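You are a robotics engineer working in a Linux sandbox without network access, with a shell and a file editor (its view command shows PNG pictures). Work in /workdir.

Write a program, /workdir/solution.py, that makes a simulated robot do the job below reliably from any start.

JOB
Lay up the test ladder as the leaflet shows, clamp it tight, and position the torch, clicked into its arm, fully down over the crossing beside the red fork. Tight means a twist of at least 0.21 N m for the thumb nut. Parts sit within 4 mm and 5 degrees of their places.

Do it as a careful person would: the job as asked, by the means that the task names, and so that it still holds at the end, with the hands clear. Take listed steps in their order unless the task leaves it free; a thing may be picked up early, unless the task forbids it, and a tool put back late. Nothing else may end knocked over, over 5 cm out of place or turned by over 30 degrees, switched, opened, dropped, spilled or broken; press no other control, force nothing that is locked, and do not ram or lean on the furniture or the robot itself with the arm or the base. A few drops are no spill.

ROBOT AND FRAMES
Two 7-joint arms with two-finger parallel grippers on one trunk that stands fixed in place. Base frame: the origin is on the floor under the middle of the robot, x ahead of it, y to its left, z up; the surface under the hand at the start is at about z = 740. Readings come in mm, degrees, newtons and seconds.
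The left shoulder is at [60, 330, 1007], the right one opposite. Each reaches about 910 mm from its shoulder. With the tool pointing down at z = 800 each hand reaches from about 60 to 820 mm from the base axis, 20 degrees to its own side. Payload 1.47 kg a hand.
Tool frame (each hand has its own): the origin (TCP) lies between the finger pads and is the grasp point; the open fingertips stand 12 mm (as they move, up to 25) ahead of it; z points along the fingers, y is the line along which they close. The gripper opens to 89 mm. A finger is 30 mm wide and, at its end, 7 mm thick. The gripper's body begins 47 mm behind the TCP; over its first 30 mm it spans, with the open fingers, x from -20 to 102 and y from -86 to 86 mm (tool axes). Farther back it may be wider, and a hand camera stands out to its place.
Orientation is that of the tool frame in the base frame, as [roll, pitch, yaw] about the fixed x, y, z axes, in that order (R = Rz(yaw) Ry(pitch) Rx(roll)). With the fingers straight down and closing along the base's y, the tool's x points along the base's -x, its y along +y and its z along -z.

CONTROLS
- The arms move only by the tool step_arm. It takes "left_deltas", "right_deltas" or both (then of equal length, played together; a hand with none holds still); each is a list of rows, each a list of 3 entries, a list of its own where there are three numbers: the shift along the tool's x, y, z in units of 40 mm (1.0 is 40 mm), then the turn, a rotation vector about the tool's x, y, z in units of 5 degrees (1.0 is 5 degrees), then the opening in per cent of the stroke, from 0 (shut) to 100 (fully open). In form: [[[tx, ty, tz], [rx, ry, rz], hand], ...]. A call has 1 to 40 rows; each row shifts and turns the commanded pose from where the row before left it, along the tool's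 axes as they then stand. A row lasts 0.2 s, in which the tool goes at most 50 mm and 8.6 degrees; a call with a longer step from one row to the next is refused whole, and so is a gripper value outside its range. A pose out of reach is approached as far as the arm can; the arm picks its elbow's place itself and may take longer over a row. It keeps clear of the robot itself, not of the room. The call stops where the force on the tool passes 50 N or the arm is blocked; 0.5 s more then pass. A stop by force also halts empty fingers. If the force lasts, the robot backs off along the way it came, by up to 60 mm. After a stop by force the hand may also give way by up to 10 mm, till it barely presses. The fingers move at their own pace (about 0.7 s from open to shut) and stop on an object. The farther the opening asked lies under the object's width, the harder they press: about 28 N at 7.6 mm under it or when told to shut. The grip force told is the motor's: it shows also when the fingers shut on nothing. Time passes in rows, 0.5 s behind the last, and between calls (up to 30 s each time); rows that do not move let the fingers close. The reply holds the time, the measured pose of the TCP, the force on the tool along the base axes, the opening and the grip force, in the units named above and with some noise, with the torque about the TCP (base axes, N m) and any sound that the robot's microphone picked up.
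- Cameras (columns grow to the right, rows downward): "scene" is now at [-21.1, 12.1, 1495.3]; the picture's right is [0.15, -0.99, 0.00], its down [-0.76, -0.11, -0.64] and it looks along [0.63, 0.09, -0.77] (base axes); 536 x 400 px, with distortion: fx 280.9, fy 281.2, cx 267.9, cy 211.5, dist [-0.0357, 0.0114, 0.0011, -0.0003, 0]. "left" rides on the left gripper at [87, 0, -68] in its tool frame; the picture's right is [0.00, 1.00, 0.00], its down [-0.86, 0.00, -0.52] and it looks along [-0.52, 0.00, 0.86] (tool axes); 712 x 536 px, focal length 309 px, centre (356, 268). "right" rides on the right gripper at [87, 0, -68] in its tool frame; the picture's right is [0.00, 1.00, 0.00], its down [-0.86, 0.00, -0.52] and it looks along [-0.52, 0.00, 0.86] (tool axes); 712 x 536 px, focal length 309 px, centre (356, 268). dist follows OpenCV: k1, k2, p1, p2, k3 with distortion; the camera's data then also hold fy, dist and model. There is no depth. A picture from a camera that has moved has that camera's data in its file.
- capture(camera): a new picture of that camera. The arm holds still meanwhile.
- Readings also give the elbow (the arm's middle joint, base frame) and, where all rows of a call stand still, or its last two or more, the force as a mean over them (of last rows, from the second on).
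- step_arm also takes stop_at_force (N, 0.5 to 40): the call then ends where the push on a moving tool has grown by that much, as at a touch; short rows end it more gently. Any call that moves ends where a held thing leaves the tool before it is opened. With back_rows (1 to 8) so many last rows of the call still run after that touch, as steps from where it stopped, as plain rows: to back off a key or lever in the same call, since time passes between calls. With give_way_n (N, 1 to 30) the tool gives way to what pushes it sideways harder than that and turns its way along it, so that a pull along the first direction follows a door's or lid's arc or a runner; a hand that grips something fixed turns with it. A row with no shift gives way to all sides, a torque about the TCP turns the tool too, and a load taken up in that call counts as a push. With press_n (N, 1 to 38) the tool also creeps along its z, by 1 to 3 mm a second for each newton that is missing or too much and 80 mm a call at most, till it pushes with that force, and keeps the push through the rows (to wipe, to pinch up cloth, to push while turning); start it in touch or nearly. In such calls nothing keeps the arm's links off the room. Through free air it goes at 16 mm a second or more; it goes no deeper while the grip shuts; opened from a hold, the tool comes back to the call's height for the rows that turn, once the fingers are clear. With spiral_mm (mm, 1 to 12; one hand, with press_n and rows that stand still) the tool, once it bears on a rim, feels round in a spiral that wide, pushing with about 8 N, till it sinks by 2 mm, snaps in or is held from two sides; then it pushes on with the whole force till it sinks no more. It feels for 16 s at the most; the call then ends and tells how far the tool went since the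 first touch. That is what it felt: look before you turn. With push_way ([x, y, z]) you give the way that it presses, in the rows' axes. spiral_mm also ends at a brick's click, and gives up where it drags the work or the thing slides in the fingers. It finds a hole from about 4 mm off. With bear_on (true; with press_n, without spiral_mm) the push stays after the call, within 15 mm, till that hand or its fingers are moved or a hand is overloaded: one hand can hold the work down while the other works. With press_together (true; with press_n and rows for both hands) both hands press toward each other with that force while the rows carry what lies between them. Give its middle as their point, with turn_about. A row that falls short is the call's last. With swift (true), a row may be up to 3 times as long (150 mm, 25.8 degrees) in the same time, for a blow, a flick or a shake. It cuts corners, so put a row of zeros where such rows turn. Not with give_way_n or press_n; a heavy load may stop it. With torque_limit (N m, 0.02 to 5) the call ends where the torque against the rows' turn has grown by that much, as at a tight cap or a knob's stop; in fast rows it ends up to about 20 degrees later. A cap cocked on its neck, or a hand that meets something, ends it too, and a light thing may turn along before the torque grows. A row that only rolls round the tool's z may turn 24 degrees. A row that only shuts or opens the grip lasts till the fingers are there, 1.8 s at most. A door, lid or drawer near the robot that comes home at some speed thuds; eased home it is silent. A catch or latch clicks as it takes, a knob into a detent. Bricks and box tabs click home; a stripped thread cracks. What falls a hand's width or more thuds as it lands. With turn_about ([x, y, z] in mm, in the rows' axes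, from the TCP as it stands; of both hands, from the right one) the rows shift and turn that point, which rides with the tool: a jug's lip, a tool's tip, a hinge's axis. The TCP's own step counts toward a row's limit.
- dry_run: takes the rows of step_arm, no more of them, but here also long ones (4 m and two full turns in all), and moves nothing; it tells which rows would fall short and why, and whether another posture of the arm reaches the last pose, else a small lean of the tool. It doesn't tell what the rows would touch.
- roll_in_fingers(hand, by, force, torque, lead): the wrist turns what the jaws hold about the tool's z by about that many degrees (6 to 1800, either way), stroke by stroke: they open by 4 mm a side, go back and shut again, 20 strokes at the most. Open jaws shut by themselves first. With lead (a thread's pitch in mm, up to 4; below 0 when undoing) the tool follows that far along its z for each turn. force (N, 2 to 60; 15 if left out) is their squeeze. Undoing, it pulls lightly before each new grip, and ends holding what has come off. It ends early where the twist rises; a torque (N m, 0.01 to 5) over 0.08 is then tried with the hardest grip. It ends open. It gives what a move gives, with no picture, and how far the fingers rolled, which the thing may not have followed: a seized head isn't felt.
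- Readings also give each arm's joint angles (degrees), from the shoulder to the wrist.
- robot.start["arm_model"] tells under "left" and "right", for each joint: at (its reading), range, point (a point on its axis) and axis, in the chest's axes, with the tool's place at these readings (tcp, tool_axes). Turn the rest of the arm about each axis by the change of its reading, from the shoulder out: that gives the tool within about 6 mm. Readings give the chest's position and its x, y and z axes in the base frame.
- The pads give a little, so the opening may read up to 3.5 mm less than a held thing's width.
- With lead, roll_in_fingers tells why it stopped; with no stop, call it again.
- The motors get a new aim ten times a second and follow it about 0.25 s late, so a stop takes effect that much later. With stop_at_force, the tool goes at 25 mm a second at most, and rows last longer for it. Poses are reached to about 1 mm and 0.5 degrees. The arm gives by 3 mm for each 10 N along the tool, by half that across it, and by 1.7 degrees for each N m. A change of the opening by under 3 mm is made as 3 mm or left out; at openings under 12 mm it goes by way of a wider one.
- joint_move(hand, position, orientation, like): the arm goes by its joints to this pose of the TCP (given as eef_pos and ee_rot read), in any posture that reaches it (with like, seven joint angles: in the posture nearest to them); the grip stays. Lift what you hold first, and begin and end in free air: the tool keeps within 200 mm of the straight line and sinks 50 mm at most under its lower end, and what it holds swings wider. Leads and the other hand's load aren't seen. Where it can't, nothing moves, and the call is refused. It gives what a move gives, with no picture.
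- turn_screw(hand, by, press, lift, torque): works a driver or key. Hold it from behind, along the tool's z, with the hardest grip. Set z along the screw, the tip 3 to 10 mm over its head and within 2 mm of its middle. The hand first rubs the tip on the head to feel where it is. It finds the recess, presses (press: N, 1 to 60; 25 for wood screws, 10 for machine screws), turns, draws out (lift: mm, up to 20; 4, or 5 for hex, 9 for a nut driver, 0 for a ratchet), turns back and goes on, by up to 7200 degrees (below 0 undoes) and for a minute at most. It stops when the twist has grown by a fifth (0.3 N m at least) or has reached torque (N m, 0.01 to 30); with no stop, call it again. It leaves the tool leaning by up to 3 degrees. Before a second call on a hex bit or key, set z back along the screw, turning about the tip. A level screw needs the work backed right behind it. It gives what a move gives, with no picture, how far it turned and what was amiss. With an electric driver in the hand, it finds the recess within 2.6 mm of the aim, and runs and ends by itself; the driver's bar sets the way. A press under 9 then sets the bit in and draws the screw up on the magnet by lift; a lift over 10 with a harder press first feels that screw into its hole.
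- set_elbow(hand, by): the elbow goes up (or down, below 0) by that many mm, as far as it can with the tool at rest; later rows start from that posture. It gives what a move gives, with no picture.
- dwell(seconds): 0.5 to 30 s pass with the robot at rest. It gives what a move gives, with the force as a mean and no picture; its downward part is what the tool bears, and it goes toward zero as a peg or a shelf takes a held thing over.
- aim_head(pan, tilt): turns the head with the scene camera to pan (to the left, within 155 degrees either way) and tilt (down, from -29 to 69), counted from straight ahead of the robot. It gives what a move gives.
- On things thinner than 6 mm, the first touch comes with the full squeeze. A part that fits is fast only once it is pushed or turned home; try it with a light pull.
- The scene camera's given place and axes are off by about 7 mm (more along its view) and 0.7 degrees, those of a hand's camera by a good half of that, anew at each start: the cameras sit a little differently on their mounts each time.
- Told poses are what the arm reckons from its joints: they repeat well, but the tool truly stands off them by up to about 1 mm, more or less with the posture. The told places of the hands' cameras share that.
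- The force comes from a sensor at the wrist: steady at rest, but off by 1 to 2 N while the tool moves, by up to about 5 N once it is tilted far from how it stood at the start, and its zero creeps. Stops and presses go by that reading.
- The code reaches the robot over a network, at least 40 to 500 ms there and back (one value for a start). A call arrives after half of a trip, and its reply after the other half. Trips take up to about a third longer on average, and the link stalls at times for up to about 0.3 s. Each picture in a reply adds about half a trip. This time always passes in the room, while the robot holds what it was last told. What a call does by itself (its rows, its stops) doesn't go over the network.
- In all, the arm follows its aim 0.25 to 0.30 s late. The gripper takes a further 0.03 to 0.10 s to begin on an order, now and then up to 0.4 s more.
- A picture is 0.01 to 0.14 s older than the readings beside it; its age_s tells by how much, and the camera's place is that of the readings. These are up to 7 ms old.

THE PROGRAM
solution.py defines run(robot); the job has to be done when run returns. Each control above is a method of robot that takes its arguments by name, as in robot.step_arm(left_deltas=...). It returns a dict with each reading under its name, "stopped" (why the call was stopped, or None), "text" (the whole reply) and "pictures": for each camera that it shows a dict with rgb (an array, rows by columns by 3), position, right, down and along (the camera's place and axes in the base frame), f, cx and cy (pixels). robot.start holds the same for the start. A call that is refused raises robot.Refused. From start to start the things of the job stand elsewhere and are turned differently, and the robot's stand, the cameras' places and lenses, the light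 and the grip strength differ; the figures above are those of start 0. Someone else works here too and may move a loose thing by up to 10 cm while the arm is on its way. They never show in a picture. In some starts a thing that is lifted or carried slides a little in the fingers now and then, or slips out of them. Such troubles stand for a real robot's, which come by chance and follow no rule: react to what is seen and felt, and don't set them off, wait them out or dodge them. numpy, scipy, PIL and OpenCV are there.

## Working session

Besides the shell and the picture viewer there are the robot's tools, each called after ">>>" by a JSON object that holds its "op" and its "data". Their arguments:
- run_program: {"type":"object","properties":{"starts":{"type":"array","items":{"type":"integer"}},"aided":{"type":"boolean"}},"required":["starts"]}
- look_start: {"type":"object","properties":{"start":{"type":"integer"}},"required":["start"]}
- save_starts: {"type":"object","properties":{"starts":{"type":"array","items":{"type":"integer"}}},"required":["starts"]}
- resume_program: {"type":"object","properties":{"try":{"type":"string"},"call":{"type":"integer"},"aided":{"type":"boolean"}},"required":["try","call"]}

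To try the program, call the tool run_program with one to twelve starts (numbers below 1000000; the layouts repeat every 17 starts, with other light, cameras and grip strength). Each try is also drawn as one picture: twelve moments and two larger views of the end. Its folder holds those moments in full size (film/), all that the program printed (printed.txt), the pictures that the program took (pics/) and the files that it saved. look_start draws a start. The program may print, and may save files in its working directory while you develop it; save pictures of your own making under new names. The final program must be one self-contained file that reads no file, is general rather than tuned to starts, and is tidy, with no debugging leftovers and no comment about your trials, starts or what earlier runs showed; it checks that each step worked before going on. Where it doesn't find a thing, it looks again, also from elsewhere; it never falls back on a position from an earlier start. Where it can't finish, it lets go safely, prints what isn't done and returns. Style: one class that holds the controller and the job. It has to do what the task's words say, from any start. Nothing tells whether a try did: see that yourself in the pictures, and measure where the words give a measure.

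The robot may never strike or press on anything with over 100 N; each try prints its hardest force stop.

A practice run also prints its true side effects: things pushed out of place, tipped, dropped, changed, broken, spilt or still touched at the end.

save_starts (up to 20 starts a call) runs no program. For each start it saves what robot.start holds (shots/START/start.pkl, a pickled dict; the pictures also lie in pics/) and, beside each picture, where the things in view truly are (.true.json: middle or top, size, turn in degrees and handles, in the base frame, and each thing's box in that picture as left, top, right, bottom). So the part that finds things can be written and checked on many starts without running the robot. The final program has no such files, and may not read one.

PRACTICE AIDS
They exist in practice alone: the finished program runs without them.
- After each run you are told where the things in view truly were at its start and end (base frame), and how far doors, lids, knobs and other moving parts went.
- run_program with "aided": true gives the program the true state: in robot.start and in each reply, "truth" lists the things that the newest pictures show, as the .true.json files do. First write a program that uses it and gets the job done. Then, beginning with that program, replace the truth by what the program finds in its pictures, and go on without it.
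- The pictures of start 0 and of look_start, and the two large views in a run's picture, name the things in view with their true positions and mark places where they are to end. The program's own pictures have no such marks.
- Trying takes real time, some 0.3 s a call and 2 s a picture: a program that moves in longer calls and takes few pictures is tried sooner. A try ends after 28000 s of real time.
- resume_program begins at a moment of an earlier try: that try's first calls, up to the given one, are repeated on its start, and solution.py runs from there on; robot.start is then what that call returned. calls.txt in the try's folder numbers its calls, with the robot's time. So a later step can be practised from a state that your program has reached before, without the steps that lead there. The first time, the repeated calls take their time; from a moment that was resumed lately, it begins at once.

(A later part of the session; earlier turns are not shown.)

```bash
cd /workdir && cat src/a3_grips.py src/c_move.py
```

```text
def style(side, leans, depths, places, rolls=(0,), edges=(0,), cost=0.0):
    """Grips that come from one side of a part: 0 is its top end, 90 across it. The first value in each list is the best.

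    They lean away from that side, overreach the point held by a depth, hold that point at a place along the part,
    are rolled about the part, and have it toward an edge of the fingers.
    """
    for lean, depth, place, roll, edge, flip in product(leans, depths, places, rolls, edges, (0, 180)):
        sine, cosine = abs(np.sin(np.radians(lean))), np.cos(np.radians(lean))
        inset = min(15.0, depth / (2 * sine + 1e-6)) + edge
        behind = (depth - inset * sine) / cosine
        if abs(15 - inset) < 13.4 and behind > 1.2:
            yield Record(turn=turn(Z, roll) @ turn(Y, 180 + side + lean), flip=turn(Z, flip), place=place,
                         across=np.copysign(1, lean) * (15 - inset), behind=behind,
                         cost=cost + 0.15 * abs(lean) + 2 * max(0, depths[0] - depth) + 0.2 * abs(place - places[0])
                         + 0.8 * abs((roll + 45) % 90 - 45) + 0.8 * abs(edge))


def equip(kind, width, gaps, lift, drops, leeway, symmetries, rests, *styles):
    """Give a kind of part what is needed to handle it.

    It is `width` wide between the fingers, which come at it open by one of `gaps`. It is free of any seat after
    a rise of `lift`, and may be let go one of `drops` over its own. It has entered that if it bears within
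    `leeway` over it, for it may have slid in the fingers. `rests` are the ways it can be set down.
    """
    grips, body = list(chain(*styles)), bundle(HAND_BODY)
    tools = np.array([along(kind, grip.place) @ grip.turn @ shift(grip.across, 0, grip.behind - fingertip(width)) @ grip.flip
                      for grip in grips])
    fitting = [clearance(apply(np.linalg.inv(tool), kind.points), body) > 5 for tool in tools]
    vars(kind).update(width=width, gaps=gaps, lift=lift, drops=drops, symmetries=np.array(symmetries), rests=rests, leeway=leeway,
                      grips=tools[fitting], grip_costs=np.array([grip.cost for grip in grips])[fitting])


def both_ways(*values):
    return [0, *values, *(-value for value in values)]


def flat_rests(height, count):
    return [shift(0, 0, height) @ turn(Z, 30 * k) @ LYING for k in range(count)]


SPINS = [turn(Z, angle) for angle in (*range(0, 360, 15), 5, -5, 10, -10)]
FLIPS = [np.eye(4), turn(X, 180)]
equip(PIN, 14, (26, 20), 20, (0, 4, 7), 7, SPINS, tipped(0, 23, 1) + tipped(90, 7, 8),
      style(0, (0, 12, 24, 36, 48), (10, 5.5), (7,), edges=both_ways(8)),
      style(90, (0, -14, -28, -36, -45, -54, -62, 20, 36, 54), (6.8, 4.5), (5, 9, 1)))
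equip(NUT, 28.8, (42, 35), 16, (0,), 2.5, SPINS, tipped(0, 8.5, 1) + tipped(90, 15.5, 8),
      style(0, (0, 8, 16, 26), (6, 3.5), (2.5,), edges=both_ways(9)), style(0, (36, 45, 54, 62), (10.5, 6), (2.5,), edges=both_ways(3.5)),
      style(180, (0, 20, 36, 48, 56, 62), (8,), (0,), edges=(0, 2, 3.5)), style(90, both_ways(12, 25), (8, 4), (2.5,), edges=both_ways(9)))
equip(RUNG, 8, (22, 15), 16, (0, 3, 6), 6, [flip @ spin for flip in FLIPS for spin in SPINS], flat_rests(4, 6),
      style(90, (0, 15, 28, 40), (7, 3.8, 2.3), both_ways(20, 40, 58)))
BAR_ROLLS = [90 + roll for roll in both_ways(8, 13, 20, 28)]
for bar in (LONG_BAR, SHORT_BAR):
    equip(bar, 14.5, (28, 20), 34, (0, 3, 6), 8, FLIPS, flat_rests(7, 12), style(90, (0,), (6, 9, 4.5, 3.5), (0,), BAR_ROLLS),
          style(90, (12, -12), (6, 9), (0,), BAR_ROLLS, cost=8), style(90, (24, -24), (9,), (0,), BAR_ROLLS, cost=15),
          style(90, (0,), (6, 9), (12, -12), BAR_ROLLS, cost=25))
equip(STRAP, 23, (36, 30), 27, (0, 3, 6), 10, FLIPS, flat_rests(5, 12),
      style(90, both_ways(12, 24), (4.5, 2.5), (0,), (90,)), style(90, both_ways(12), (4.5,), (24, -24), (90,), cost=15))
equip(TORCH, 28.5, (44, 37), 86, (0,), 35, SPINS, tipped(92, 14.5, 12),
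      style(0, (0, 10, 20, 30), (16,), (46,)), style(90, (0, -20, -36, -45, -54, 20), (12,), (28, 42)))

CROSSING = on_arc(RED_FORK, 500, 0)[:3, 3]
LAYERS = ((PIN, [hole @ shift(0, 0, 7) for hole in HOLES]),
          (LONG_BAR, [on_arc(0, 500, 767) @ LYING]), (SHORT_BAR, [on_arc(0, 410, 767) @ LYING]),
          (RUNG, [on_arc(angle, 455, 778) @ turn(Z, 90) @ LYING for angle in FORK_ANGLES]),
          (STRAP, [on_arc(0, 455, 787) @ LYING]), (NUT, [stud @ shift(0, 0, 800.5) for stud in STUDS]))


def raised(height, pose):
    return shift(0, 0, height) @ pose


def squared(kind, pose):
    """The same place of a round part, spun so that its x axis is as upright as it can be."""
    if kind.bend < 1e5:
        return pose
    return pose @ turn(Z, np.degrees(np.arctan2(pose[2, 1], pose[2, 0])))


def misplacement(kind, pose, goal):
    """How far the ends and the middle of a part lie from where they would be at the goal."""
    points = spine(kind, np.array([-1, 0, 1]) * max(kind.half, 23))
    return min(np.linalg.norm(apply(pose, points) - apply(goal @ flip, points), axis=1).max()
               for flip in FLIPS[:1 if kind.colour in ("brass", "red") else 2])


def seat_near(kind, pose, within):
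    """The seat in which a part at this pose lies, and its exact place there: a nut may be higher up on its stud."""
    for other, seats in LAYERS:
        for seat in seats if other is kind else ():
            place = raised(np.clip(pose[2, 3] - seat[2, 3], 0, THREAD_LENGTH * (kind is NUT)), seat)
            if misplacement(kind, pose, place) < within:
                return seat, place
    return None, None


def tidy_poses(kind, pose):
    """Poses near this one in which such a part rests squarely, each with the ways in which it may still be adjusted."""
    x, y = pose[:2, 3]
    place = seat_near(kind, pose, 7)[1]
    if place is not None:
        return [(place, (1.5, 1.5, 1.5, 0.1, 0.1, 0.1))]
    sideways, level = (9, 9, 0.1, 0.1, 0.1, 0.1), (9, 0.1, 9, 0.1, 9, 0.1)
    if kind.colour == "brass":
        return [(shift(x, y, ground_height(x, y)) @ rest, sideways) for rest in kind.likely[:2]]
    if kind is TORCH:
        upright = IN_HOLDER if pose[2, 3] < 850 else shift(*pose[:3, 3])
        return [(upright, (3, 3, 3, 0.1, 0.1, 0.1))] if misplacement(kind, pose, upright) < 20 else []
    flat = turn(Z, np.degrees(np.arctan2(pose[0, 2], -pose[1, 2]))) @ LYING
    poses = [shift(x, y, height + kind.rests[0][2, 3]) @ flat @ roll for height in (BENCH, SLATS) for roll in (np.eye(4), turn(Z, 180))]
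    return [(tidy, level) for tidy in poses[::2 if kind is RUNG else 1] if misplacement(kind, pose, tidy) < 5]


def towing_poses(part):
    """Tool poses that hold a bent part anywhere along it."""
    kind = part.kind
    square = kind.grips[(kind.grip_costs < SOUND) & (abs(kind.grips[:, 2, 0]) > 0.999)]
    return np.concatenate([part.pose @ flip @ along(kind, place) @ square
                           for flip, place in product(FLIPS, np.linspace(18 - kind.half, kind.half - 18, 13))])


def pressing_poses(part):
    """Tool poses that put the tip of the shut fingers on top of a part."""
    points, top = apply(part.pose, part.kind.points), part.pose[:3, 3].copy()
    top[2] = points[np.linalg.norm((points - top)[:, :2], axis=1) < 10, 2].max()
    return np.array([shift(*top) @ turn(Z, yaw) @ turn(Y, 180 + lean) @ shift(edge, 0, -fingertip(0))
                     for yaw in range(0, 360, 15)
                     for lean, edge in ((0, 0), (0, 11), (0, -11), (20, 15), (-20, -15), (40, 15), (-40, -15))])


def in_ring(torch):
    return torch.pose[2, 2] > 0.98 and torch.pose[2, 3] > TORCH_UP - CARRIAGE_TRAVEL - 8


def over_ladder(points):
    """Whether any of these points lies where the ladder is built."""
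    radii, angles = np.hypot(points[:, 0] - ARC_CENTRE, points[:, 1]), np.arctan2(points[:, 1], points[:, 0] - ARC_CENTRE)
    return bool(np.any((radii > 374) & (radii < 536) & (np.abs(angles) < np.radians(24.5))))


# ---------------------------------------------------------------- the robot at work

def explore(start, end, passable):
    """Stops from start to end, found by growing a tree of passable legs from each; None if the trees never meet."""
    chance, ends, trees = np.random.default_rng(0), np.array([start, end]), ([[start]], [[end]])
    turns = [*ends[:, :3, :3], *((swing(pose[:3, 2], -Z) @ pose)[:3, :3] for pose in ends)]

    def nearest(tree, pose):
        tips = np.array([way[-1] for way in tree])
        return tree[np.argmin(np.linalg.norm((tips - pose) * (50, 50, 50, 1), axis=(1, 2)))]

    for attempt in range(900):
        tree, target = trees[attempt % 2], np.eye(4)
        target[:3, 3] = chance.uniform(ends[:, :3, 3].min(0) - (220, 150, 0), ends[:, :3, 3].max(0) + (80, 150, 90 + attempt / 2))
        target[:3, :3] = turns[chance.integers(4)]
        way = nearest(tree, target)
        stop, reach = way[-1].copy(), chance.choice((25, 50, 100))
        stop[:3, 3] += reach * unit(target[:3, 3] - stop[:3, 3] if chance.random() < 0.7 else chance.normal(size=3) + Z)
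        stop = stop @ turn(turn_vector(np.linalg.inv(stop) @ target), chance.choice((0, 0, 0.25, 1)))
        if passable(way[-1], stop):
            tree.append(way + [stop])
            other = nearest(trees[1 - attempt % 2], stop)
            if passable(stop, other[-1]):
                stops, kept = (tree[-1] + other[::-1])[::-1 if attempt % 2 else 1], [0]
                while kept[-1] < len(stops) - 1:
                    farther = range(len(stops) - 1, kept[-1] + 1, -1)
                    kept.append(next((k for k in farther if passable(stops[kept[-1]], stops[k])), kept[-1] + 1))
                return [stops[k] for k in kept[1:]]
    return None


class LadderJob:
    """The controller of both arms and the job that they do."""

    def __init__(self, robot):
        self.robot, self.readings = robot, robot.start
        chest = np.array(robot.start["chest position"])
        self.shoulders = {hand: chest + robot.start["arm_model"][hand]["point"][0] for hand in HANDS}
        self.aims = {hand: self.told_pose(hand) for hand in HANDS}
        self.gaps = {hand: STROKE for hand in HANDS}
        self.jig = {hand: np.eye(4) for hand in HANDS}
        self.mounts = {hand: np.eye(4) for hand in HANDS}
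        self.balances = {hand: np.zeros(3) for hand in HANDS}
        self.hands, self.parked, self.parts = list(HANDS), set(), []
        self.fixtures, self.stand = fixture_solids(), stand_solids(0, 0)
        self.setting, self.sunk, self.clicked = np.zeros(2), 0.0, False
        self.clues, self.tight, self.inspected = [], [], None
        self.begun = self.doubted = False
        self.leaflet = leaflet_solids(shift(195, 75, BENCH), 330)
        self.skins, self.failures, self.load, self.patience = {}, [], None, MOST_SETBACKS

    # ------------------------------------------------------------ moving

    def call(self, control, **arguments):
        self.readings = getattr(self.robot, control)(**arguments)
        self.clicked |= "snap" in str(self.readings.get("heard"))
        return self.readings["stopped"]

    def told_pose(self, hand):
        """The tool's pose in the base frame."""
        pose = shift(*self.readings[hand + "_eef_pos"])
        pose[:3, :3] = Rotation.from_euler("xyz", self.readings[hand + "_ee_rot"], degrees=True).as_matrix()
        return pose

    def pose(self, hand):
        return np.linalg.inv(self.jig[hand]) @ self.told_pose(hand)

    def aim(self, hand):
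        return np.linalg.inv(self.jig[hand]) @ self.aims[hand]

    def down(self, hand):
        """The way down, in the tool's axes."""
        return (-Z @ self.aim(hand)[:3, :3]).tolist()

    def gap(self, hand):
        return self.readings[hand + "_finger_gap"]

    def shoulder(self, hand):
        return apply(np.linalg.inv(self.jig[hand]), self.shoulders[hand])

    def wrist_angle(self, hand):
        """The last joint's angle, counted about the way back along the tool."""
        model = self.robot.start["arm_model"][hand]
        return -self.readings[hand + "_joint angles"][6] * np.sign(np.dot(model["axis"][6], model["tool_axes"][2]))

    def posture(self, hand, poses):
        """How an arm with its elbow up would stand at these poses, and how near it is to its limits."""
        shoulder = self.shoulder(hand)
        across, along = poses[..., :3, 0], poses[..., :3, 2]
        forearm = behind = poses[..., :3, 3] - 247 * along - shoulder
        for _ in range(4):
            out = unit(forearm - dot(forearm, along)[..., None] * along)
            wrist = behind - 76 * out
            span = np.linalg.norm(wrist, axis=-1, keepdims=True)
            line = wrist / span
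            up = unit(Z - line * line[..., 2:])
            bend = np.arccos(np.clip((span ** 2 + 351.2 ** 2 - 297.7 ** 2) / (702.4 * span), -1, 1)) + np.radians(12.75)
            forearm = np.cos(bend) * line - np.sin(bend) * up
        span, elbow = span[..., 0], wrist - 351.2 * forearm
        back, free = -dot(elbow[..., :2], unit(wrist[..., :2])), FENCE - shoulder[1]
        roll = np.degrees(np.arctan2(dot(np.cross(across, out), along), dot(out, across)))
        twist, pitch = angle_between(np.cross(forearm, along), np.cross(up, line)), angle_between(forearm, along)
        strain = np.max([ramp(span, 600, 646), ramp(span, 290, 220), ramp(abs(roll), 120, 166),
                         ramp(twist, 60, 110), ramp(pitch, 30, 12), ramp(pitch, 130, 160),
                         ramp(back, free - 160, free - 90)], 0)
        return Record(strain=strain, roll=roll, wrist=wrist + shoulder, forearm=forearm)

    def leg(self, hand, start, end, roll, step=38.0):
        """Poses from start to end that keep the last joint, now at `roll`, within its range; and its last angle."""
        lean = swing(start[:3, 2], end[:3, 2])
        spin = turn_vector(np.linalg.inv(lean @ start) @ end)[2]
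        wanted = float(self.posture(hand, end).roll)
        if abs(wanted - roll + spin) > 200:
            spin -= 360 * np.sign(wanted - roll + spin)
        lean, shoulder = turn_vector(lean), self.shoulder(hand)[:2]
        track = np.linspace(start[:3, 3], end[:3, 3], 40)
        if np.linalg.norm(end[:2, 3] - start[:2, 3]) > 150:
            radii = np.linspace(*(np.linalg.norm(pose[:2, 3] - shoulder) for pose in (start, end)), 40)
            track[:, :2] = shoulder + unit(track[:, :2] - shoulder) * radii[:, None]
        marks = np.concatenate([[0], np.cumsum(np.linalg.norm(np.diff(track, axis=0), axis=1) + 1e-9)])
        count = int(np.ceil(max(marks[-1] / step, np.hypot(np.linalg.norm(lean), spin) / 6.6, 1)))
        shares = np.arange(1, count + 1)[:, None] / count
        shares = (shares + shares ** 2 * (3 - 2 * shares)) / 2
        poses = np.tile(np.eye(4), (count, 1, 1))
        poses[:, :3, :3] = (Rotation.from_rotvec(shares * lean, degrees=True).as_matrix() @ start[:3, :3]
                            @ Rotation.from_rotvec(shares * spin * Z, degrees=True).as_matrix())
        poses[:, :3, 3] = np.column_stack([np.interp(shares[:, 0] * marks[-1], marks, line) for line in track.T])
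        return poses, wanted

    def path(self, hand, start, stops, step=38.0):
        roll, poses = float(self.posture(hand, start).roll), []
        if np.allclose(start, self.aim(hand), atol=0.01):
            roll += 360 * round((self.wrist_angle(hand) - roll) / 360)
        for stop in stops:
            leg, roll = self.leg(hand, start, stop, roll, step)
            poses, start = poses + list(leg), stop
        return np.array(poses)

    def rows(self, hand, poses):
        steps = np.linalg.inv([self.aim(hand), *poses[:-1]]) @ poses
        opening = float(np.clip(100 * self.gaps[hand] / STROKE, 0, 100))
        return [[(step[:3, 3] / 40).tolist(), (spin / 5).tolist(), opening] for step, spin in zip(steps, turn_vector(steps))]

    def play(self, hand, poses, **options):
        """Run the tool through these poses; tells why it stopped, if it did."""
        self.parked.discard(hand)
        rows, stopped = self.rows(hand, poses), None
        while rows and not stopped:
            stopped, rows = self.call("step_arm", **{hand + "_deltas": rows[:40]}, **options), rows[40:]
        self.aims[hand] = self.told_pose(hand) if stopped else self.jig[hand] @ poses[-1]
        return stopped

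    def settle(self, hand):
        """In free air, take the tool's pose for its aim if the two have come apart; tells by how much they had."""
        miss = np.linalg.inv(self.aims[hand]) @ self.told_pose(hand)
        miss = max(np.linalg.norm(miss[:3, 3]), 1.6 * np.linalg.norm(turn_vector(miss)))
        if miss > 1.6:
            self.aims[hand] = self.told_pose(hand)
        return miss

    def move(self, hand, *stops, step=38.0):
        """Go through free air."""
        stopped = self.play(hand, np.array([*self.path(hand, self.aim(hand), stops, step), stops[-1]]))
        if stopped:
            raise RuntimeError(f"the {hand} hand was stopped: {stopped}")
        if self.settle(hand) > 8:
            raise RuntimeError(f"the {hand} hand fell short of its goal")

    def raise_elbow(self, hand):
        """Undo the twist that the shoulder gathers from move to move."""
        if abs(self.readings[hand + "_joint angles"][2]) > 30:
            self.call("set_elbow", hand=hand, by=150)
            self.aims[hand] = self.told_pose(hand)

    def feel(self, hand, goal, force=4.5):
        """Go slowly toward the goal till something is touched; tells how far short of it the tool stands."""
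        short = np.inf
        for step in (4.0, 2.0, 2.0):
            stopped = self.play(hand, self.path(hand, self.aim(hand), [goal], step), stop_at_force=force)
            if stopped and "as much as was asked" not in stopped:
                raise RuntimeError(f"the {hand} hand was stopped: {stopped}")
            before, short = short, float(np.linalg.norm(self.pose(hand)[:3, 3] - goal[:3, 3]))
            if not stopped or short < 2.5 or short > before - 3:
                break
        return short

    def spiral(self, hand):
        """Push straight down and feel round for a hole or a stud."""
        self.play(hand, np.array([self.aim(hand)] * 4), press_n=9, push_way=self.down(hand), spiral_mm=5)
        self.aims[hand] = self.told_pose(hand)

    def steer(self, hand, goal):
        """Bring a tool that drags something over the goal, aiming past it by what friction holds it back."""
        for _ in range(5):
            miss = (goal - self.pose(hand))[:2, 3]
            if 0.7 < np.linalg.norm(miss) < 12:
                self.play(hand, np.array([shift(*0.8 * miss, 0) @ self.aim(hand)] * 2))

    def set_gap(self, hand, gap):
        self.gaps[hand] = gap
        self.play(hand, np.array([self.aim(hand)] * 2))

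    # ------------------------------------------------------------ keeping clear

    def loose_solids(self, *left_out):
        return [solid for part in self.parts if not any(part is other for other in left_out)
                for solid in placed(part.pose, part.kind.solids)]

    def world(self, *left_out):
        """All known solids but those of the parts left out. A torch that is missing may stand in its holder or ring."""
        solids = self.fixtures + self.stand + self.leaflet + self.loose_solids(*left_out)
        if self.missing(TORCH) and not (self.load and self.load.kind is TORCH):
            solids += placed(IN_HOLDER, TORCH.solids) + placed(ring_pose(*self.setting, self.sunk), TORCH.solids) * self.begun
        return bundle(solids)

    def hand_points(self, gap):
        gap = round(gap)
        if gap not in self.skins:
            self.skins[gap] = np.concatenate(
                [skin(finger_solids(gap), 4), skin(linkage_solids(gap), 8), skin(HAND_BODY, 14)])
        return self.skins[gap]

    def hand_corners(self, gap):
        return np.concatenate([solid.corners for solid in finger_solids(gap) + linkage_solids(gap) + HAND_BODY])

    def rooms(self, hand, poses, points, world, enough=15.0):
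        """Pose by pose, the clearance of these points of the tool and of the wrist."""
        arm = self.posture(hand, poses)
        for pose, wrist, forearm in zip(poses, arm.wrist, arm.forearm):
            balls = np.array([apply(pose, -220 * Z), apply(pose, -255 * Z), wrist, wrist - 70 * forearm, wrist - 140 * forearm])
            yield min(clearance(apply(pose, points), world, enough), clearance(balls, world, 55 + enough) - 55)

    def clear(self, hand, poses, points, world, needed):
        rooms = self.rooms(hand, poses, points, world, max(np.max(needed) + 1, 3))
        return all(room >= need for room, need in zip(rooms, np.broadcast_to(needed, len(poses))))

    def route(self, hand, start, end, gap, world, load=None):
        """The stops of a clear way between two poses, roomy if can be; or None."""
        return first_of(self.passage(hand, start, end, gap, world, load, growth) for growth in (0.12 if load else 0.07, 0.05))

    def passage(self, hand, start, end, gap, world, load, growth):
        """A low way whose clearance grows at this rate with the distance from its ends. A load stays over the bench."""
        ends, points, margin, front = np.array([start, end]), self.hand_points(gap), 12.0, -np.inf
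        if load:
            points = np.concatenate([points, apply(load.held, load.kind.points)])
            margin, front = 14 + 0.07 * load.kind.half, min(*ends[:, 0, 3], -140) - 3
        at_ends = np.array(list(self.rooms(hand, ends, points, world, margin)))
        allowed = max(0.999, self.posture(hand, start).strain + 0.01)

        def passable(*stops):
            poses = self.path(hand, stops[0], stops[1:], 18.0)
            distances = np.linalg.norm(poses[:, None, :3, 3] - ends[:, :3, 3], axis=2)
            needed = np.minimum((at_ends - 1.5 + growth * distances).min(1), margin)
            return (poses[:, 0, 3].min() > front and self.posture(hand, poses).strain.max() <= allowed
                    and self.clear(hand, poses, points, world, needed))

        if not load and passable(start, end):
            return [end]
        detours = product((30, 60, 100, 140, 190), (0, 60, 130), (0, 70), (0, 70))
        for rise, pull, *backs in sorted(detours, key=lambda detour: np.dot(detour, (1, 0.4, 1.5, 1.5))):
            first, last = (pose @ shift(0, 0, -back) for pose, back in zip(ends, backs))
            high = [first.copy(), last.copy()]
            for stop in high:
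                stop[:2, 3] += pull * unit((self.shoulder(hand) - stop[:3, 3])[:2])
                stop[0, 3], stop[2, 3] = max(stop[0, 3], front + 3), max(first[2, 3], last[2, 3]) + rise
            stops = [first] * bool(backs[0]) + high + [last] * bool(backs[1]) + [end]
            if passable(start, *stops):
                return stops
        return explore(start, end, passable)

    def in_reach(self, hand, stops):
        poses = self.path(hand, self.aim(hand), stops)
        poses = poses[np.unique(np.linspace(0, len(poses) - 1, 40).round().astype(int))]
        return "every row is in reach" in self.robot.dry_run(**{hand + "_deltas": self.rows(hand, poses)})

    def way_to(self, hand, goal):
        """A clear way for the hand and what it holds that the arm can follow, or None."""
        stops = self.route(hand, self.aim(hand), goal, max(self.gap(hand), self.gaps[hand]), self.world(), self.load)
        return stops if stops and self.in_reach(hand, stops) else None

    def travel(self, hand, goal, onward):
        """Go to the goal, from where the tool is to go on to the pose `onward`."""
        self.park(other_hand(hand))
        stops = self.way_to(hand, goal)
        if stops is None:
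            self.failures.append((hand, onward))
            raise RuntimeError(f"the {hand} hand has no clear way")
        self.move(hand, *stops)
        self.raise_elbow(hand)

    def park(self, hand):
        """Take an idle hand up and aside, out of the other's way."""
        if hand in self.parked:
            return
        side, shoulder = (1 if hand == "left" else -1), self.shoulder(hand)
        heading = side * max(12.0, np.degrees(np.arctan2(620 - side * shoulder[1], -shoulder[0])))
        goal = shift(*shoulder[:2], 1060) @ turn(Z, heading) @ shift(410, 0, 0) @ turn(Z, 100 * side) @ turn(Y, 180)
        self.gaps[hand] = STROKE if self.gaps[hand] == 0 else self.gaps[hand]
        stops = self.route(hand, self.aim(hand), goal, self.gaps[hand], self.world())
        self.move(hand, *(stops or [shift(0, 0, 80) @ self.aim(hand), goal]))
        self.raise_elbow(hand)
        self.parked.add(hand)
```

```bash
cd /workdir && cat src/g_plan.py src/i_job.py
```

```text
    # ------------------------------------------------------------ planning

    def taboo(self, hand, tools):
        """What these tool poses cost for being like ones that have failed."""
        failed = sum((np.einsum("...ij,ij", tools[..., :3, :3], tool[:3, :3]) > 2.9)
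                     & (np.linalg.norm(tools[..., :3, 3] - tool[:3, 3], axis=-1) < 15)
                     for failed_hand, tool in self.failures if failed_hand == hand)
        return np.where(failed > 2, np.inf, 30.0 * failed)

    def lift(self, kind, pose):
        """How far a part at this pose has to go straight up before it is free."""
        points = apply(pose, kind.points)
        seated = kind is NUT or over_ladder(points) or clearance(points, bundle(self.fixtures + self.stand)) < -4
        return kind.lift if seated else 8.0

    def stances(self, hand, kind, grips, pose, drops=(0,)):
        """For each grip, the tool's poses on a part at this pose, and what they cost before clearances are counted."""
        lift = self.lift(kind, pose)
        poses = np.concatenate([raised(drop, squared(kind, pose)) @ kind.symmetries for drop in drops])
        tools = poses[None] @ grips[:, None]
        tilts = angle_between(tools[..., :3, 2], -Z)
        lowest = (tools[..., 2, :3] @ self.hand_corners(kind.gaps[-1]).T).min(-1) + tools[..., 2, 3]
        usable = (tilts < 68) & (lowest > BENCH - 0.6)
        arm = self.posture(hand, np.array([tools[usable], raised(lift, tools[usable]), tools[usable] @ shift(0, 0, -HOVER)]))
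        strain = arm.strain.max(0)
        costs = np.full(tilts.shape, np.inf)
        costs[usable] = np.where(strain < 0.96, 30 * strain + 0.02 * abs(arm.roll[0] - self.wrist_angle(hand)), np.inf)
        costs += 0.2 * tilts + 0.6 * np.maximum(0, tilts - 45) + 1.5 * np.repeat(drops, len(kind.symmetries))
        return Record(hand=hand, kind=kind, tools=tools, costs=costs + self.taboo(hand, tools), lift=lift)

    def roomiest(self, stances, grip, world, placing):
        """The cheapest tool pose for this grip once clearances are counted, with the opening to use there; or None."""
        hand, kind, costs, best = stances.hand, stances.kind, stances.costs[grip], None
        gaps = (kind.width + 10, kind.width + 4.2) if placing and kind is not TORCH else kind.gaps
        for k in np.argsort(costs)[:28]:
            if costs[k] >= (best.cost - 1 if best else np.inf):
                break
            tool = stances.tools[grip, k]
            lifted = np.array([raised(height, tool) for height in np.linspace(1.5, stances.lift, 3)])
            backed = raised(1.5, tool @ np.array([shift(0, 0, -back) for back in (0, 12, 28, HOVER)]))
            if not self.clear(hand, lifted, self.hand_points(kind.width), world, 0.7):
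                continue
            for gap, extra, needed in zip(gaps, (0, 5), (1.0, -1.6 if placing else 1.0)):
                if self.clear(hand, backed, self.hand_points(gap), world, needed):
                    ease = clearance(apply(raised(5, tool), self.hand_points(gap)), world, 5)
                    cost = costs[k] + extra + 3 * (5 - ease)
                    if not best or cost < best.cost:
                        best = Record(cost=cost, tool=tool, gap=gap, lift=stances.lift)
                    if ease > 3.5:
                        break
        return best

    def plan(self, part, goal, final, hands=None, own=None):
        """The best hand and grip to bring a part to the goal in one go, or None. It may have grips of its `own`."""
        kind, world, options, best = part.kind, self.world(part), [], None
        grips, grip_costs = (own or kind).grips, (own or kind).grip_costs
        for hand in hands or self.hands:
            picks = self.stances(hand, kind, grips, part.pose)
            puts = self.stances(hand, kind, grips, goal, kind.drops if final or kind in BENT else (0,))
            extra = grip_costs + 8 * (hand in self.parked)
            bounds = extra + picks.costs.min(1) + puts.costs.min(1)
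            options += [(bound, extra[k], k, picks, puts) for k, bound in enumerate(bounds) if bound < np.inf]
        for bound, extra, k, picks, puts in sorted(options, key=lambda option: option[0]):
            if best and bound > best.cost - 8:
                break
            pick = self.roomiest(picks, k, world, False)
            put = pick and self.roomiest(puts, k, world, True)
            if put and (not best or extra + pick.cost + put.cost < best.cost):
                best = Record(cost=extra + pick.cost + put.cost, part=part, goal=goal, final=final, hand=picks.hand,
                              held=np.linalg.inv(grips[k]), pick=pick, put=put, own=own)
        return best

    def grip_cost(self, part, count=None):
        """The cost of the handiest grip on a part, if so many are tried; infinite if none has room."""
        kind, world = part.kind, self.world(part)
        options = [(cost, k, picks) for picks in (self.stances(hand, kind, kind.grips, part.pose) for hand in self.hands)
                   for k, cost in enumerate(kind.grip_costs + picks.costs.min(1))]
        options = sorted(options, key=lambda option: option[0])[:count]
        return next((cost for cost, k, picks in options if self.roomiest(picks, k, world, False)), np.inf)

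    def can_take(self, part):
        return self.grip_cost(part) < np.inf

    def waiting_places(self, part):
        """Free places on bench or slats for a part, with their costs: open to above, in easy reach, away from the edge."""
        kind = part.kind
        world = bundle(self.fixtures[1:] + self.stand + stand_solids(*HOME_SETTING) + self.leaflet + self.loose_solids(part))
        grid = np.array([*product(range(-172, 300, 16), range(-620, 621, 20), [BENCH]),
                         *product([-4], range(250, 405, 8), [SLATS])])
        tall = world.high[:, 2] > 830
        outside = np.maximum(np.maximum(world.low[tall] - grid[:, None], grid[:, None] - world.high[tall]), 0)[..., :2]
        costs = 0.4 * np.maximum(0, 130 - np.linalg.norm(outside, axis=2).min(1)) + 0.3 * np.maximum(0, -140 - grid[:, 0])
        costs += 0.02 * np.linalg.norm(grid - part.pose[:3, 3], axis=1)
        hands = self.nearest_hands(part.pose[:3, 3])
        for hand in hands[:1 if kind in BENT and np.linalg.norm(self.shoulder(hands[0])[:2]) < 680 else 2]:
            reach = np.linalg.norm((grid - self.shoulder(hand))[:, :2], axis=1)
            costs += 0.1 * np.maximum(0, reach - 620) + 0.3 * np.maximum(0, 340 - reach)
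        places = [(-40, IN_HOLDER)] * (kind is TORCH)
        for rest in kind.rests:
            shape, found, steady = apply(rest, kind.points[::5]), [], kind is NUT and rest[2, 2] > 0.9
            extra = 0.05 * angle_between(rest[:3, 2], part.pose[:3, 2]) + 60 * (kind.rests[0][2, 2] - rest[2, 2] > 0.5)
            for k in np.argsort(costs):
                racked = grid[k, 2] == SLATS and kind in BENT and abs(rest[0, 2]) > 0.99
                points = shape + grid[k] + 18 * Z * racked
                if points[:, 0].min() > BENCH_X[0] + (20 if steady else 40) and np.abs(points[:, 1]).max() < 640 \
                        and all(np.linalg.norm(grid[k] - place) > 90 for place in found) \
                        and not over_ladder(points) and clearance(points, world, 18) > 17:
                    found.append(grid[k])
                    places.append((costs[k] + extra, shift(*grid[k]) @ rest))
                    if len(found) == (6 if rest[2, 2] > 0.9 else 2):
                        break
        return sorted((place for place in places if misplacement(kind, part.pose, place[1]) > 15), key=lambda place: place[0])

    def plan_aside(self, part, goals=(), own=None):
        """A way to set a part down so that it can go on to one of the goals, if any are given; or None.

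        A nut that is merely turned nearer to upright counts as well.
        """
        if not (own or self.can_take(part)):
            return None
        origin, plans = part.pose, []
        for cost, place in self.waiting_places(part):
            if len(plans) == 2 or (plans and cost > plans[0].cost - 30):
                break
            plan = self.plan(part, place, False, own=own)
            if plan:
                part.pose = place
                onward = first_of(self.plan(part, goal, True) for goal in goals)
                part.pose, righted = origin, part.kind is NUT and place[2, 2] > origin[2, 2] + 0.25
                plan.cost += cost + (onward.cost if onward else 40)
                plans += [plan] * bool(onward or righted or not goals)
        return min(plans, key=lambda plan: plan.cost, default=None)

    def free_seats(self, kind):
        """Where parts of this kind still have to be put, the places farthest to the robot's side first."""
        middle = np.mean([self.shoulder(hand)[1] for hand in self.hands])
        seats = [raised(THREAD_LENGTH * (kind is NUT), seat) for other, seats in LAYERS if other is kind
                 for seat in seats if not any(part.seat is seat for part in self.parts)]
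        return sorted(seats, key=lambda seat: -abs(seat[1, 3] - middle))

    def plan_seating(self, parts, seats):
        """A way to bring one of these parts straight to one of the seats, or None."""
        for seat in seats:
            plans = []
            for part in sorted(parts, key=lambda part: np.linalg.norm(part.pose[:3, 3] - seat[:3, 3])):
                others = self.loose_solids(part, *(other for other in self.parts if other.seat is not None))
                if not others or clearance(apply(seat, part.kind.points), bundle(others)) > 2:
                    plans += filter(None, [self.plan(part, seat, True)])
                if plans and plans[-1].cost < 45:
                    break
            if plans:
                return min(plans, key=lambda plan: plan.cost)
        return None

    def astray(self, kind):
        """The parts that lie in the ladder's way while those of this kind are laid, the topmost first."""
        due = [other.name for other, _ in LAYERS]
        due = due[:due.index(kind.name) + 1]
        return sorted((part for part in self.parts if (part.seat is None or part.kind.name not in due)
                       and over_ladder(apply(part.pose, part.kind.points))), key=lambda part: -part.pose[2, 3])

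    def next_plan(self, kind, astray, loose):
        """The next move of a part that is astray, or else of a loose one of this kind, toward its seat; or None."""
        seats = self.free_seats(kind)
        for parts, goals in ((astray, []), (loose, seats[:2])):
            plan = self.plan_seating([part for part in parts if part.kind is kind and self.can_take(part)], seats)
            plan = plan or first_of(self.plan_aside(part, goals) for part in parts)
            if plan:
                return plan
        return None

    def improvise(self, part, hands):
        """Makeshift grips, or None: off the middle of a bent part, or by the fingers' very corners on a pin or nut."""
        kind, world, lift = part.kind, self.world(part), self.lift(part.kind, part.pose)
        if kind in BENT:
            places, sound = np.array([26, -26, 40, -40]), kind.grip_costs < SOUND
            return Record(grips=np.concatenate([along(kind, place) @ kind.grips[sound] for place in places]),
                          grip_costs=np.add.outer(abs(places), kind.grip_costs[sound]).ravel())
        base, points = squared(kind, part.pose), self.hand_points(kind.gaps[-1])
        low, high = np.unique(max(kind.solids, key=lambda solid: solid.corners[:, 0].max()).corners[:, 2])

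        def grip(place, spin, lean, across, behind):
            return shift(0, 0, place) @ turn(Z, spin) @ turn(Y, lean) @ shift(across, 0, behind - fingertip(kind.width))

        def shortfall(values):
            tool, (place, _, _, across, behind) = base @ grip(*values), values
            if angle_between(tool[:3, 2], -Z) > 66:
                return 99.0
            poses = np.array([raised(lift, tool), *(tool @ shift(0, 0, -back) for back in (0, 20, HOVER))])
            strain, hand = min((self.posture(hand, poses).strain.max() + min(1, self.taboo(hand, tool) / 70), hand)
                               for hand in hands)
            hold = min(15 - abs(across), behind, place - low + 1, high - place + 1)
            return 30 * max(0, strain - 0.9) - min(hold - 0.7, *self.rooms(hand, poses, points, world, 5))

        bounds, chance = np.array([(low, high), (0, 360), (0, 360), (-13, 13), (1.5, 8)]), np.random.default_rng(0)
        trials = chance.uniform(*bounds.T, (9000, 5))
        trials[:, 3:] = np.column_stack([chance.choice((-12, 0, 12), len(trials)), np.full(len(trials), 3)])
        trials = np.array(sorted(trials, key=shortfall)[:45]) + chance.normal(size=(45, 5)) * (0, 0, 0, 0.4, 0.4)
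        best = min((differential_evolution(shortfall, bounds, init=group, maxiter=40, tol=0, polish=False, seed=0)
                    for group in (trials[:15], trials[15::2], trials[16::2])), key=lambda result: result.fun)
        return Record(grips=grip(*best.x)[None], grip_costs=np.zeros(1)) if best.fun < -1.05 else None

    def plan_pluck(self, part):
        """A way to get a part that no usual grip can take out into the open, or None."""
        own = not self.can_take(part) and self.improvise(part, self.hands)
        return self.plan_aside(part, own=own) if own else None

    def nudges(self, part, anywhere):
        """Shifts along which a part can slide, to where it is easier to grip or else `anywhere`; the best first."""
        origin, world, present, found = part.pose, self.world(part), self.grip_cost(part, 16), []
        points = apply(raised(3, origin), part.kind.points)
        room = min(clearance(points, world), 0.5) - 1
        outward = unit(origin[:3, 3] - self.shoulder(self.nearest_hands(origin[:3, 3])[0]))
        for distance, heading in product((25, 45, 70, 95, 125), range(0, 360, 30)):
            way = turn(Z, heading)[:3, 0]
            x, y, _ = origin[:3, 3] + distance * way
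            if x > BENCH_X[0] + 45 and abs(y) < 600 and ground_height(x, y) > points[:, 2].min() - 18 \
                    and all(cost > 0.1 * distance for cost, _ in found) \
                    and all(clearance(points + gone * way, world) > room for gone in range(5, distance + 1, 5)):
                part.pose = shift(*distance * way) @ origin
                cost, part.pose = abs(way @ origin[:3, 2]) + 0.3 * way @ outward if anywhere else self.grip_cost(part, 16), origin
                found += [(cost + 0.1 * distance, distance * way)] * bool(cost < present - 10)
        return [way for _, way in sorted(found, key=lambda option: option[0])]

    def plan_nudge(self, part, gripping, anywhere=False):
        """A way to slide a part, held anywhere along it or else pressed on its top with the shut fingers; or None."""
        kind, world, options = part.kind, self.world(part), []
        if gripping and kind not in BENT:
            return None
        gap, tools = (kind.gaps[-1], towing_poses(part)) if gripping else (0, pressing_poses(part))
        fingers = self.hand_points(gap)
        for hand in self.hands:
            strain = self.posture(hand, tools).strain
            costs = (30 * strain + 0.5 * angle_between(tools[:, :3, 2], -Z) + self.taboo(hand, tools)
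                     + 0.05 * np.linalg.norm(tools[:, :3, 3] - part.pose[:3, 3], axis=1))
            for k in np.flatnonzero((strain < 0.9) & (costs < 70)):
                backed = raised(1.5, tools[k]) @ [shift(0, 0, -back) for back in (0, 20, HOVER)]
                room = min(self.rooms(hand, backed, fingers, world, 5))
                options += [(costs[k] - 3 * room, hand, tools[k])] * bool(room > 1.5)
        for way in self.nudges(part, anywhere) if options else ():
            for _, hand, tool in sorted(options, key=lambda option: option[0]):
                poses = raised(1.5, self.path(hand, tool, [shift(*way) @ tool], 5.0))
                if self.posture(hand, poses).strain.max() < 0.96 and self.clear(hand, poses, fingers, world, 1.5):
                    return Record(part=part, hand=hand, tool=tool, gap=gap, way=way)
        return None

    # ------------------------------------------------------------ the job

    def take_stock(self):
        """Find the jig, calibrate the cameras on it, and find the stand and the parts."""
        for hand in HANDS:
            self.raise_elbow(hand)
        self.find_jig()
        views = self.survey(SURVEY_PLACES, self.calibrate_hands())
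        self.measure_ring(views)
        self.find_leaflet(views)
        self.detect(views)
        self.begun = True

    def advance(self, kind):
        """Make one move toward seating the parts of this kind. What lies in the ladder's way goes first."""
        astray = self.astray(kind)
        loose = [part for part in self.parts if part.kind is kind and part.seat is None and (kind is PIN or not astray)]
        if astray or loose:
            self.work_on(astray or loose, lambda: self.next_plan(kind, astray, loose))
        else:
            self.search_bench(kind)

    def torch(self):
        return next((part for part in self.parts if part.kind is TORCH), None)

    def torch_is_set(self):
        """Whether the torch was heard to click and is seen fully down over the crossing."""
        torch = self.torch()
        if not (torch and self.clicked):
            return False
        offset = torch.pose[:3, 3] - (*CROSSING[:2], TORCH_UP - CARRIAGE_TRAVEL)
        return np.linalg.norm(offset[:2]) < 2 and offset[2] < 3

    def mount_torch(self):
        """Make one move toward setting the torch."""
        torch, setting = self.torch(), stand_setting(CROSSING)
        if not torch:
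            return self.search_bench(TORCH)
        if in_ring(torch):
            self.note_stand(stand_setting(torch.pose[:3, 3]), TORCH_UP - torch.pose[2, 3])
            return self.drag(setting, torch)
        self.clicked = False
        self.set_stand(setting)
        goal = ring_pose(*self.setting, self.sunk)
        self.work_on([torch], lambda: self.plan(torch, goal, True) or self.plan_aside(torch, [goal]))

    def slack_nuts(self):
        return [part for part in self.parts if part.kind is NUT and not any(part.seat is seat for seat in self.tight)]

    def undone(self):
        """What the job still needs, in words."""
        needs = [f"{len(self.free_seats(kind))} x {kind.name} not in place" for kind, _ in LAYERS if self.free_seats(kind)]
        return needs + ["nuts not tight"] * (len(self.tight) < 2) + ["torch not set"] * (not self.torch_is_set())

    def step(self):
        """Do the next thing that the job needs."""
        kind = next((kind for kind, _ in LAYERS if self.free_seats(kind)), None)
        if not self.begun:
            self.take_stock()
        elif self.load:
            self.put_back()
        elif self.clues:
            self.search_near()
        elif (kind or self.slack_nuts()) and self.ring_offset(HOME_SETTING) > 20:
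            self.set_stand(HOME_SETTING, 10)
        elif kind in (STRAP, NUT) and self.inspected is not kind:
            self.inspect()
            self.inspected = kind
        elif kind:
            self.advance(kind)
        elif self.slack_nuts():
            self.tighten(self.slack_nuts()[0])
        else:
            self.mount_torch()

    def attempt(self, action, *arguments):
        """Do something, and get over it if it fails."""
        try:
            action(*arguments)
        except (RuntimeError, self.robot.Refused) as trouble:
            print("Setback:", trouble)
            self.aims = {hand: self.told_pose(hand) for hand in HANDS}
            self.patience -= 1

    def run(self):
        for _ in range(MOST_STEPS):
            if self.undone() and self.patience > 0:
                self.attempt(self.step)
        for _ in range(3):
            if self.load:
                self.attempt(self.put_back)
        for hand in HANDS:
            self.attempt(self.park, hand)
        print("Not done: " + "; ".join(self.undone()) if self.undone() else "The job is done.")


def run(robot):
    LadderJob(robot).run()
```

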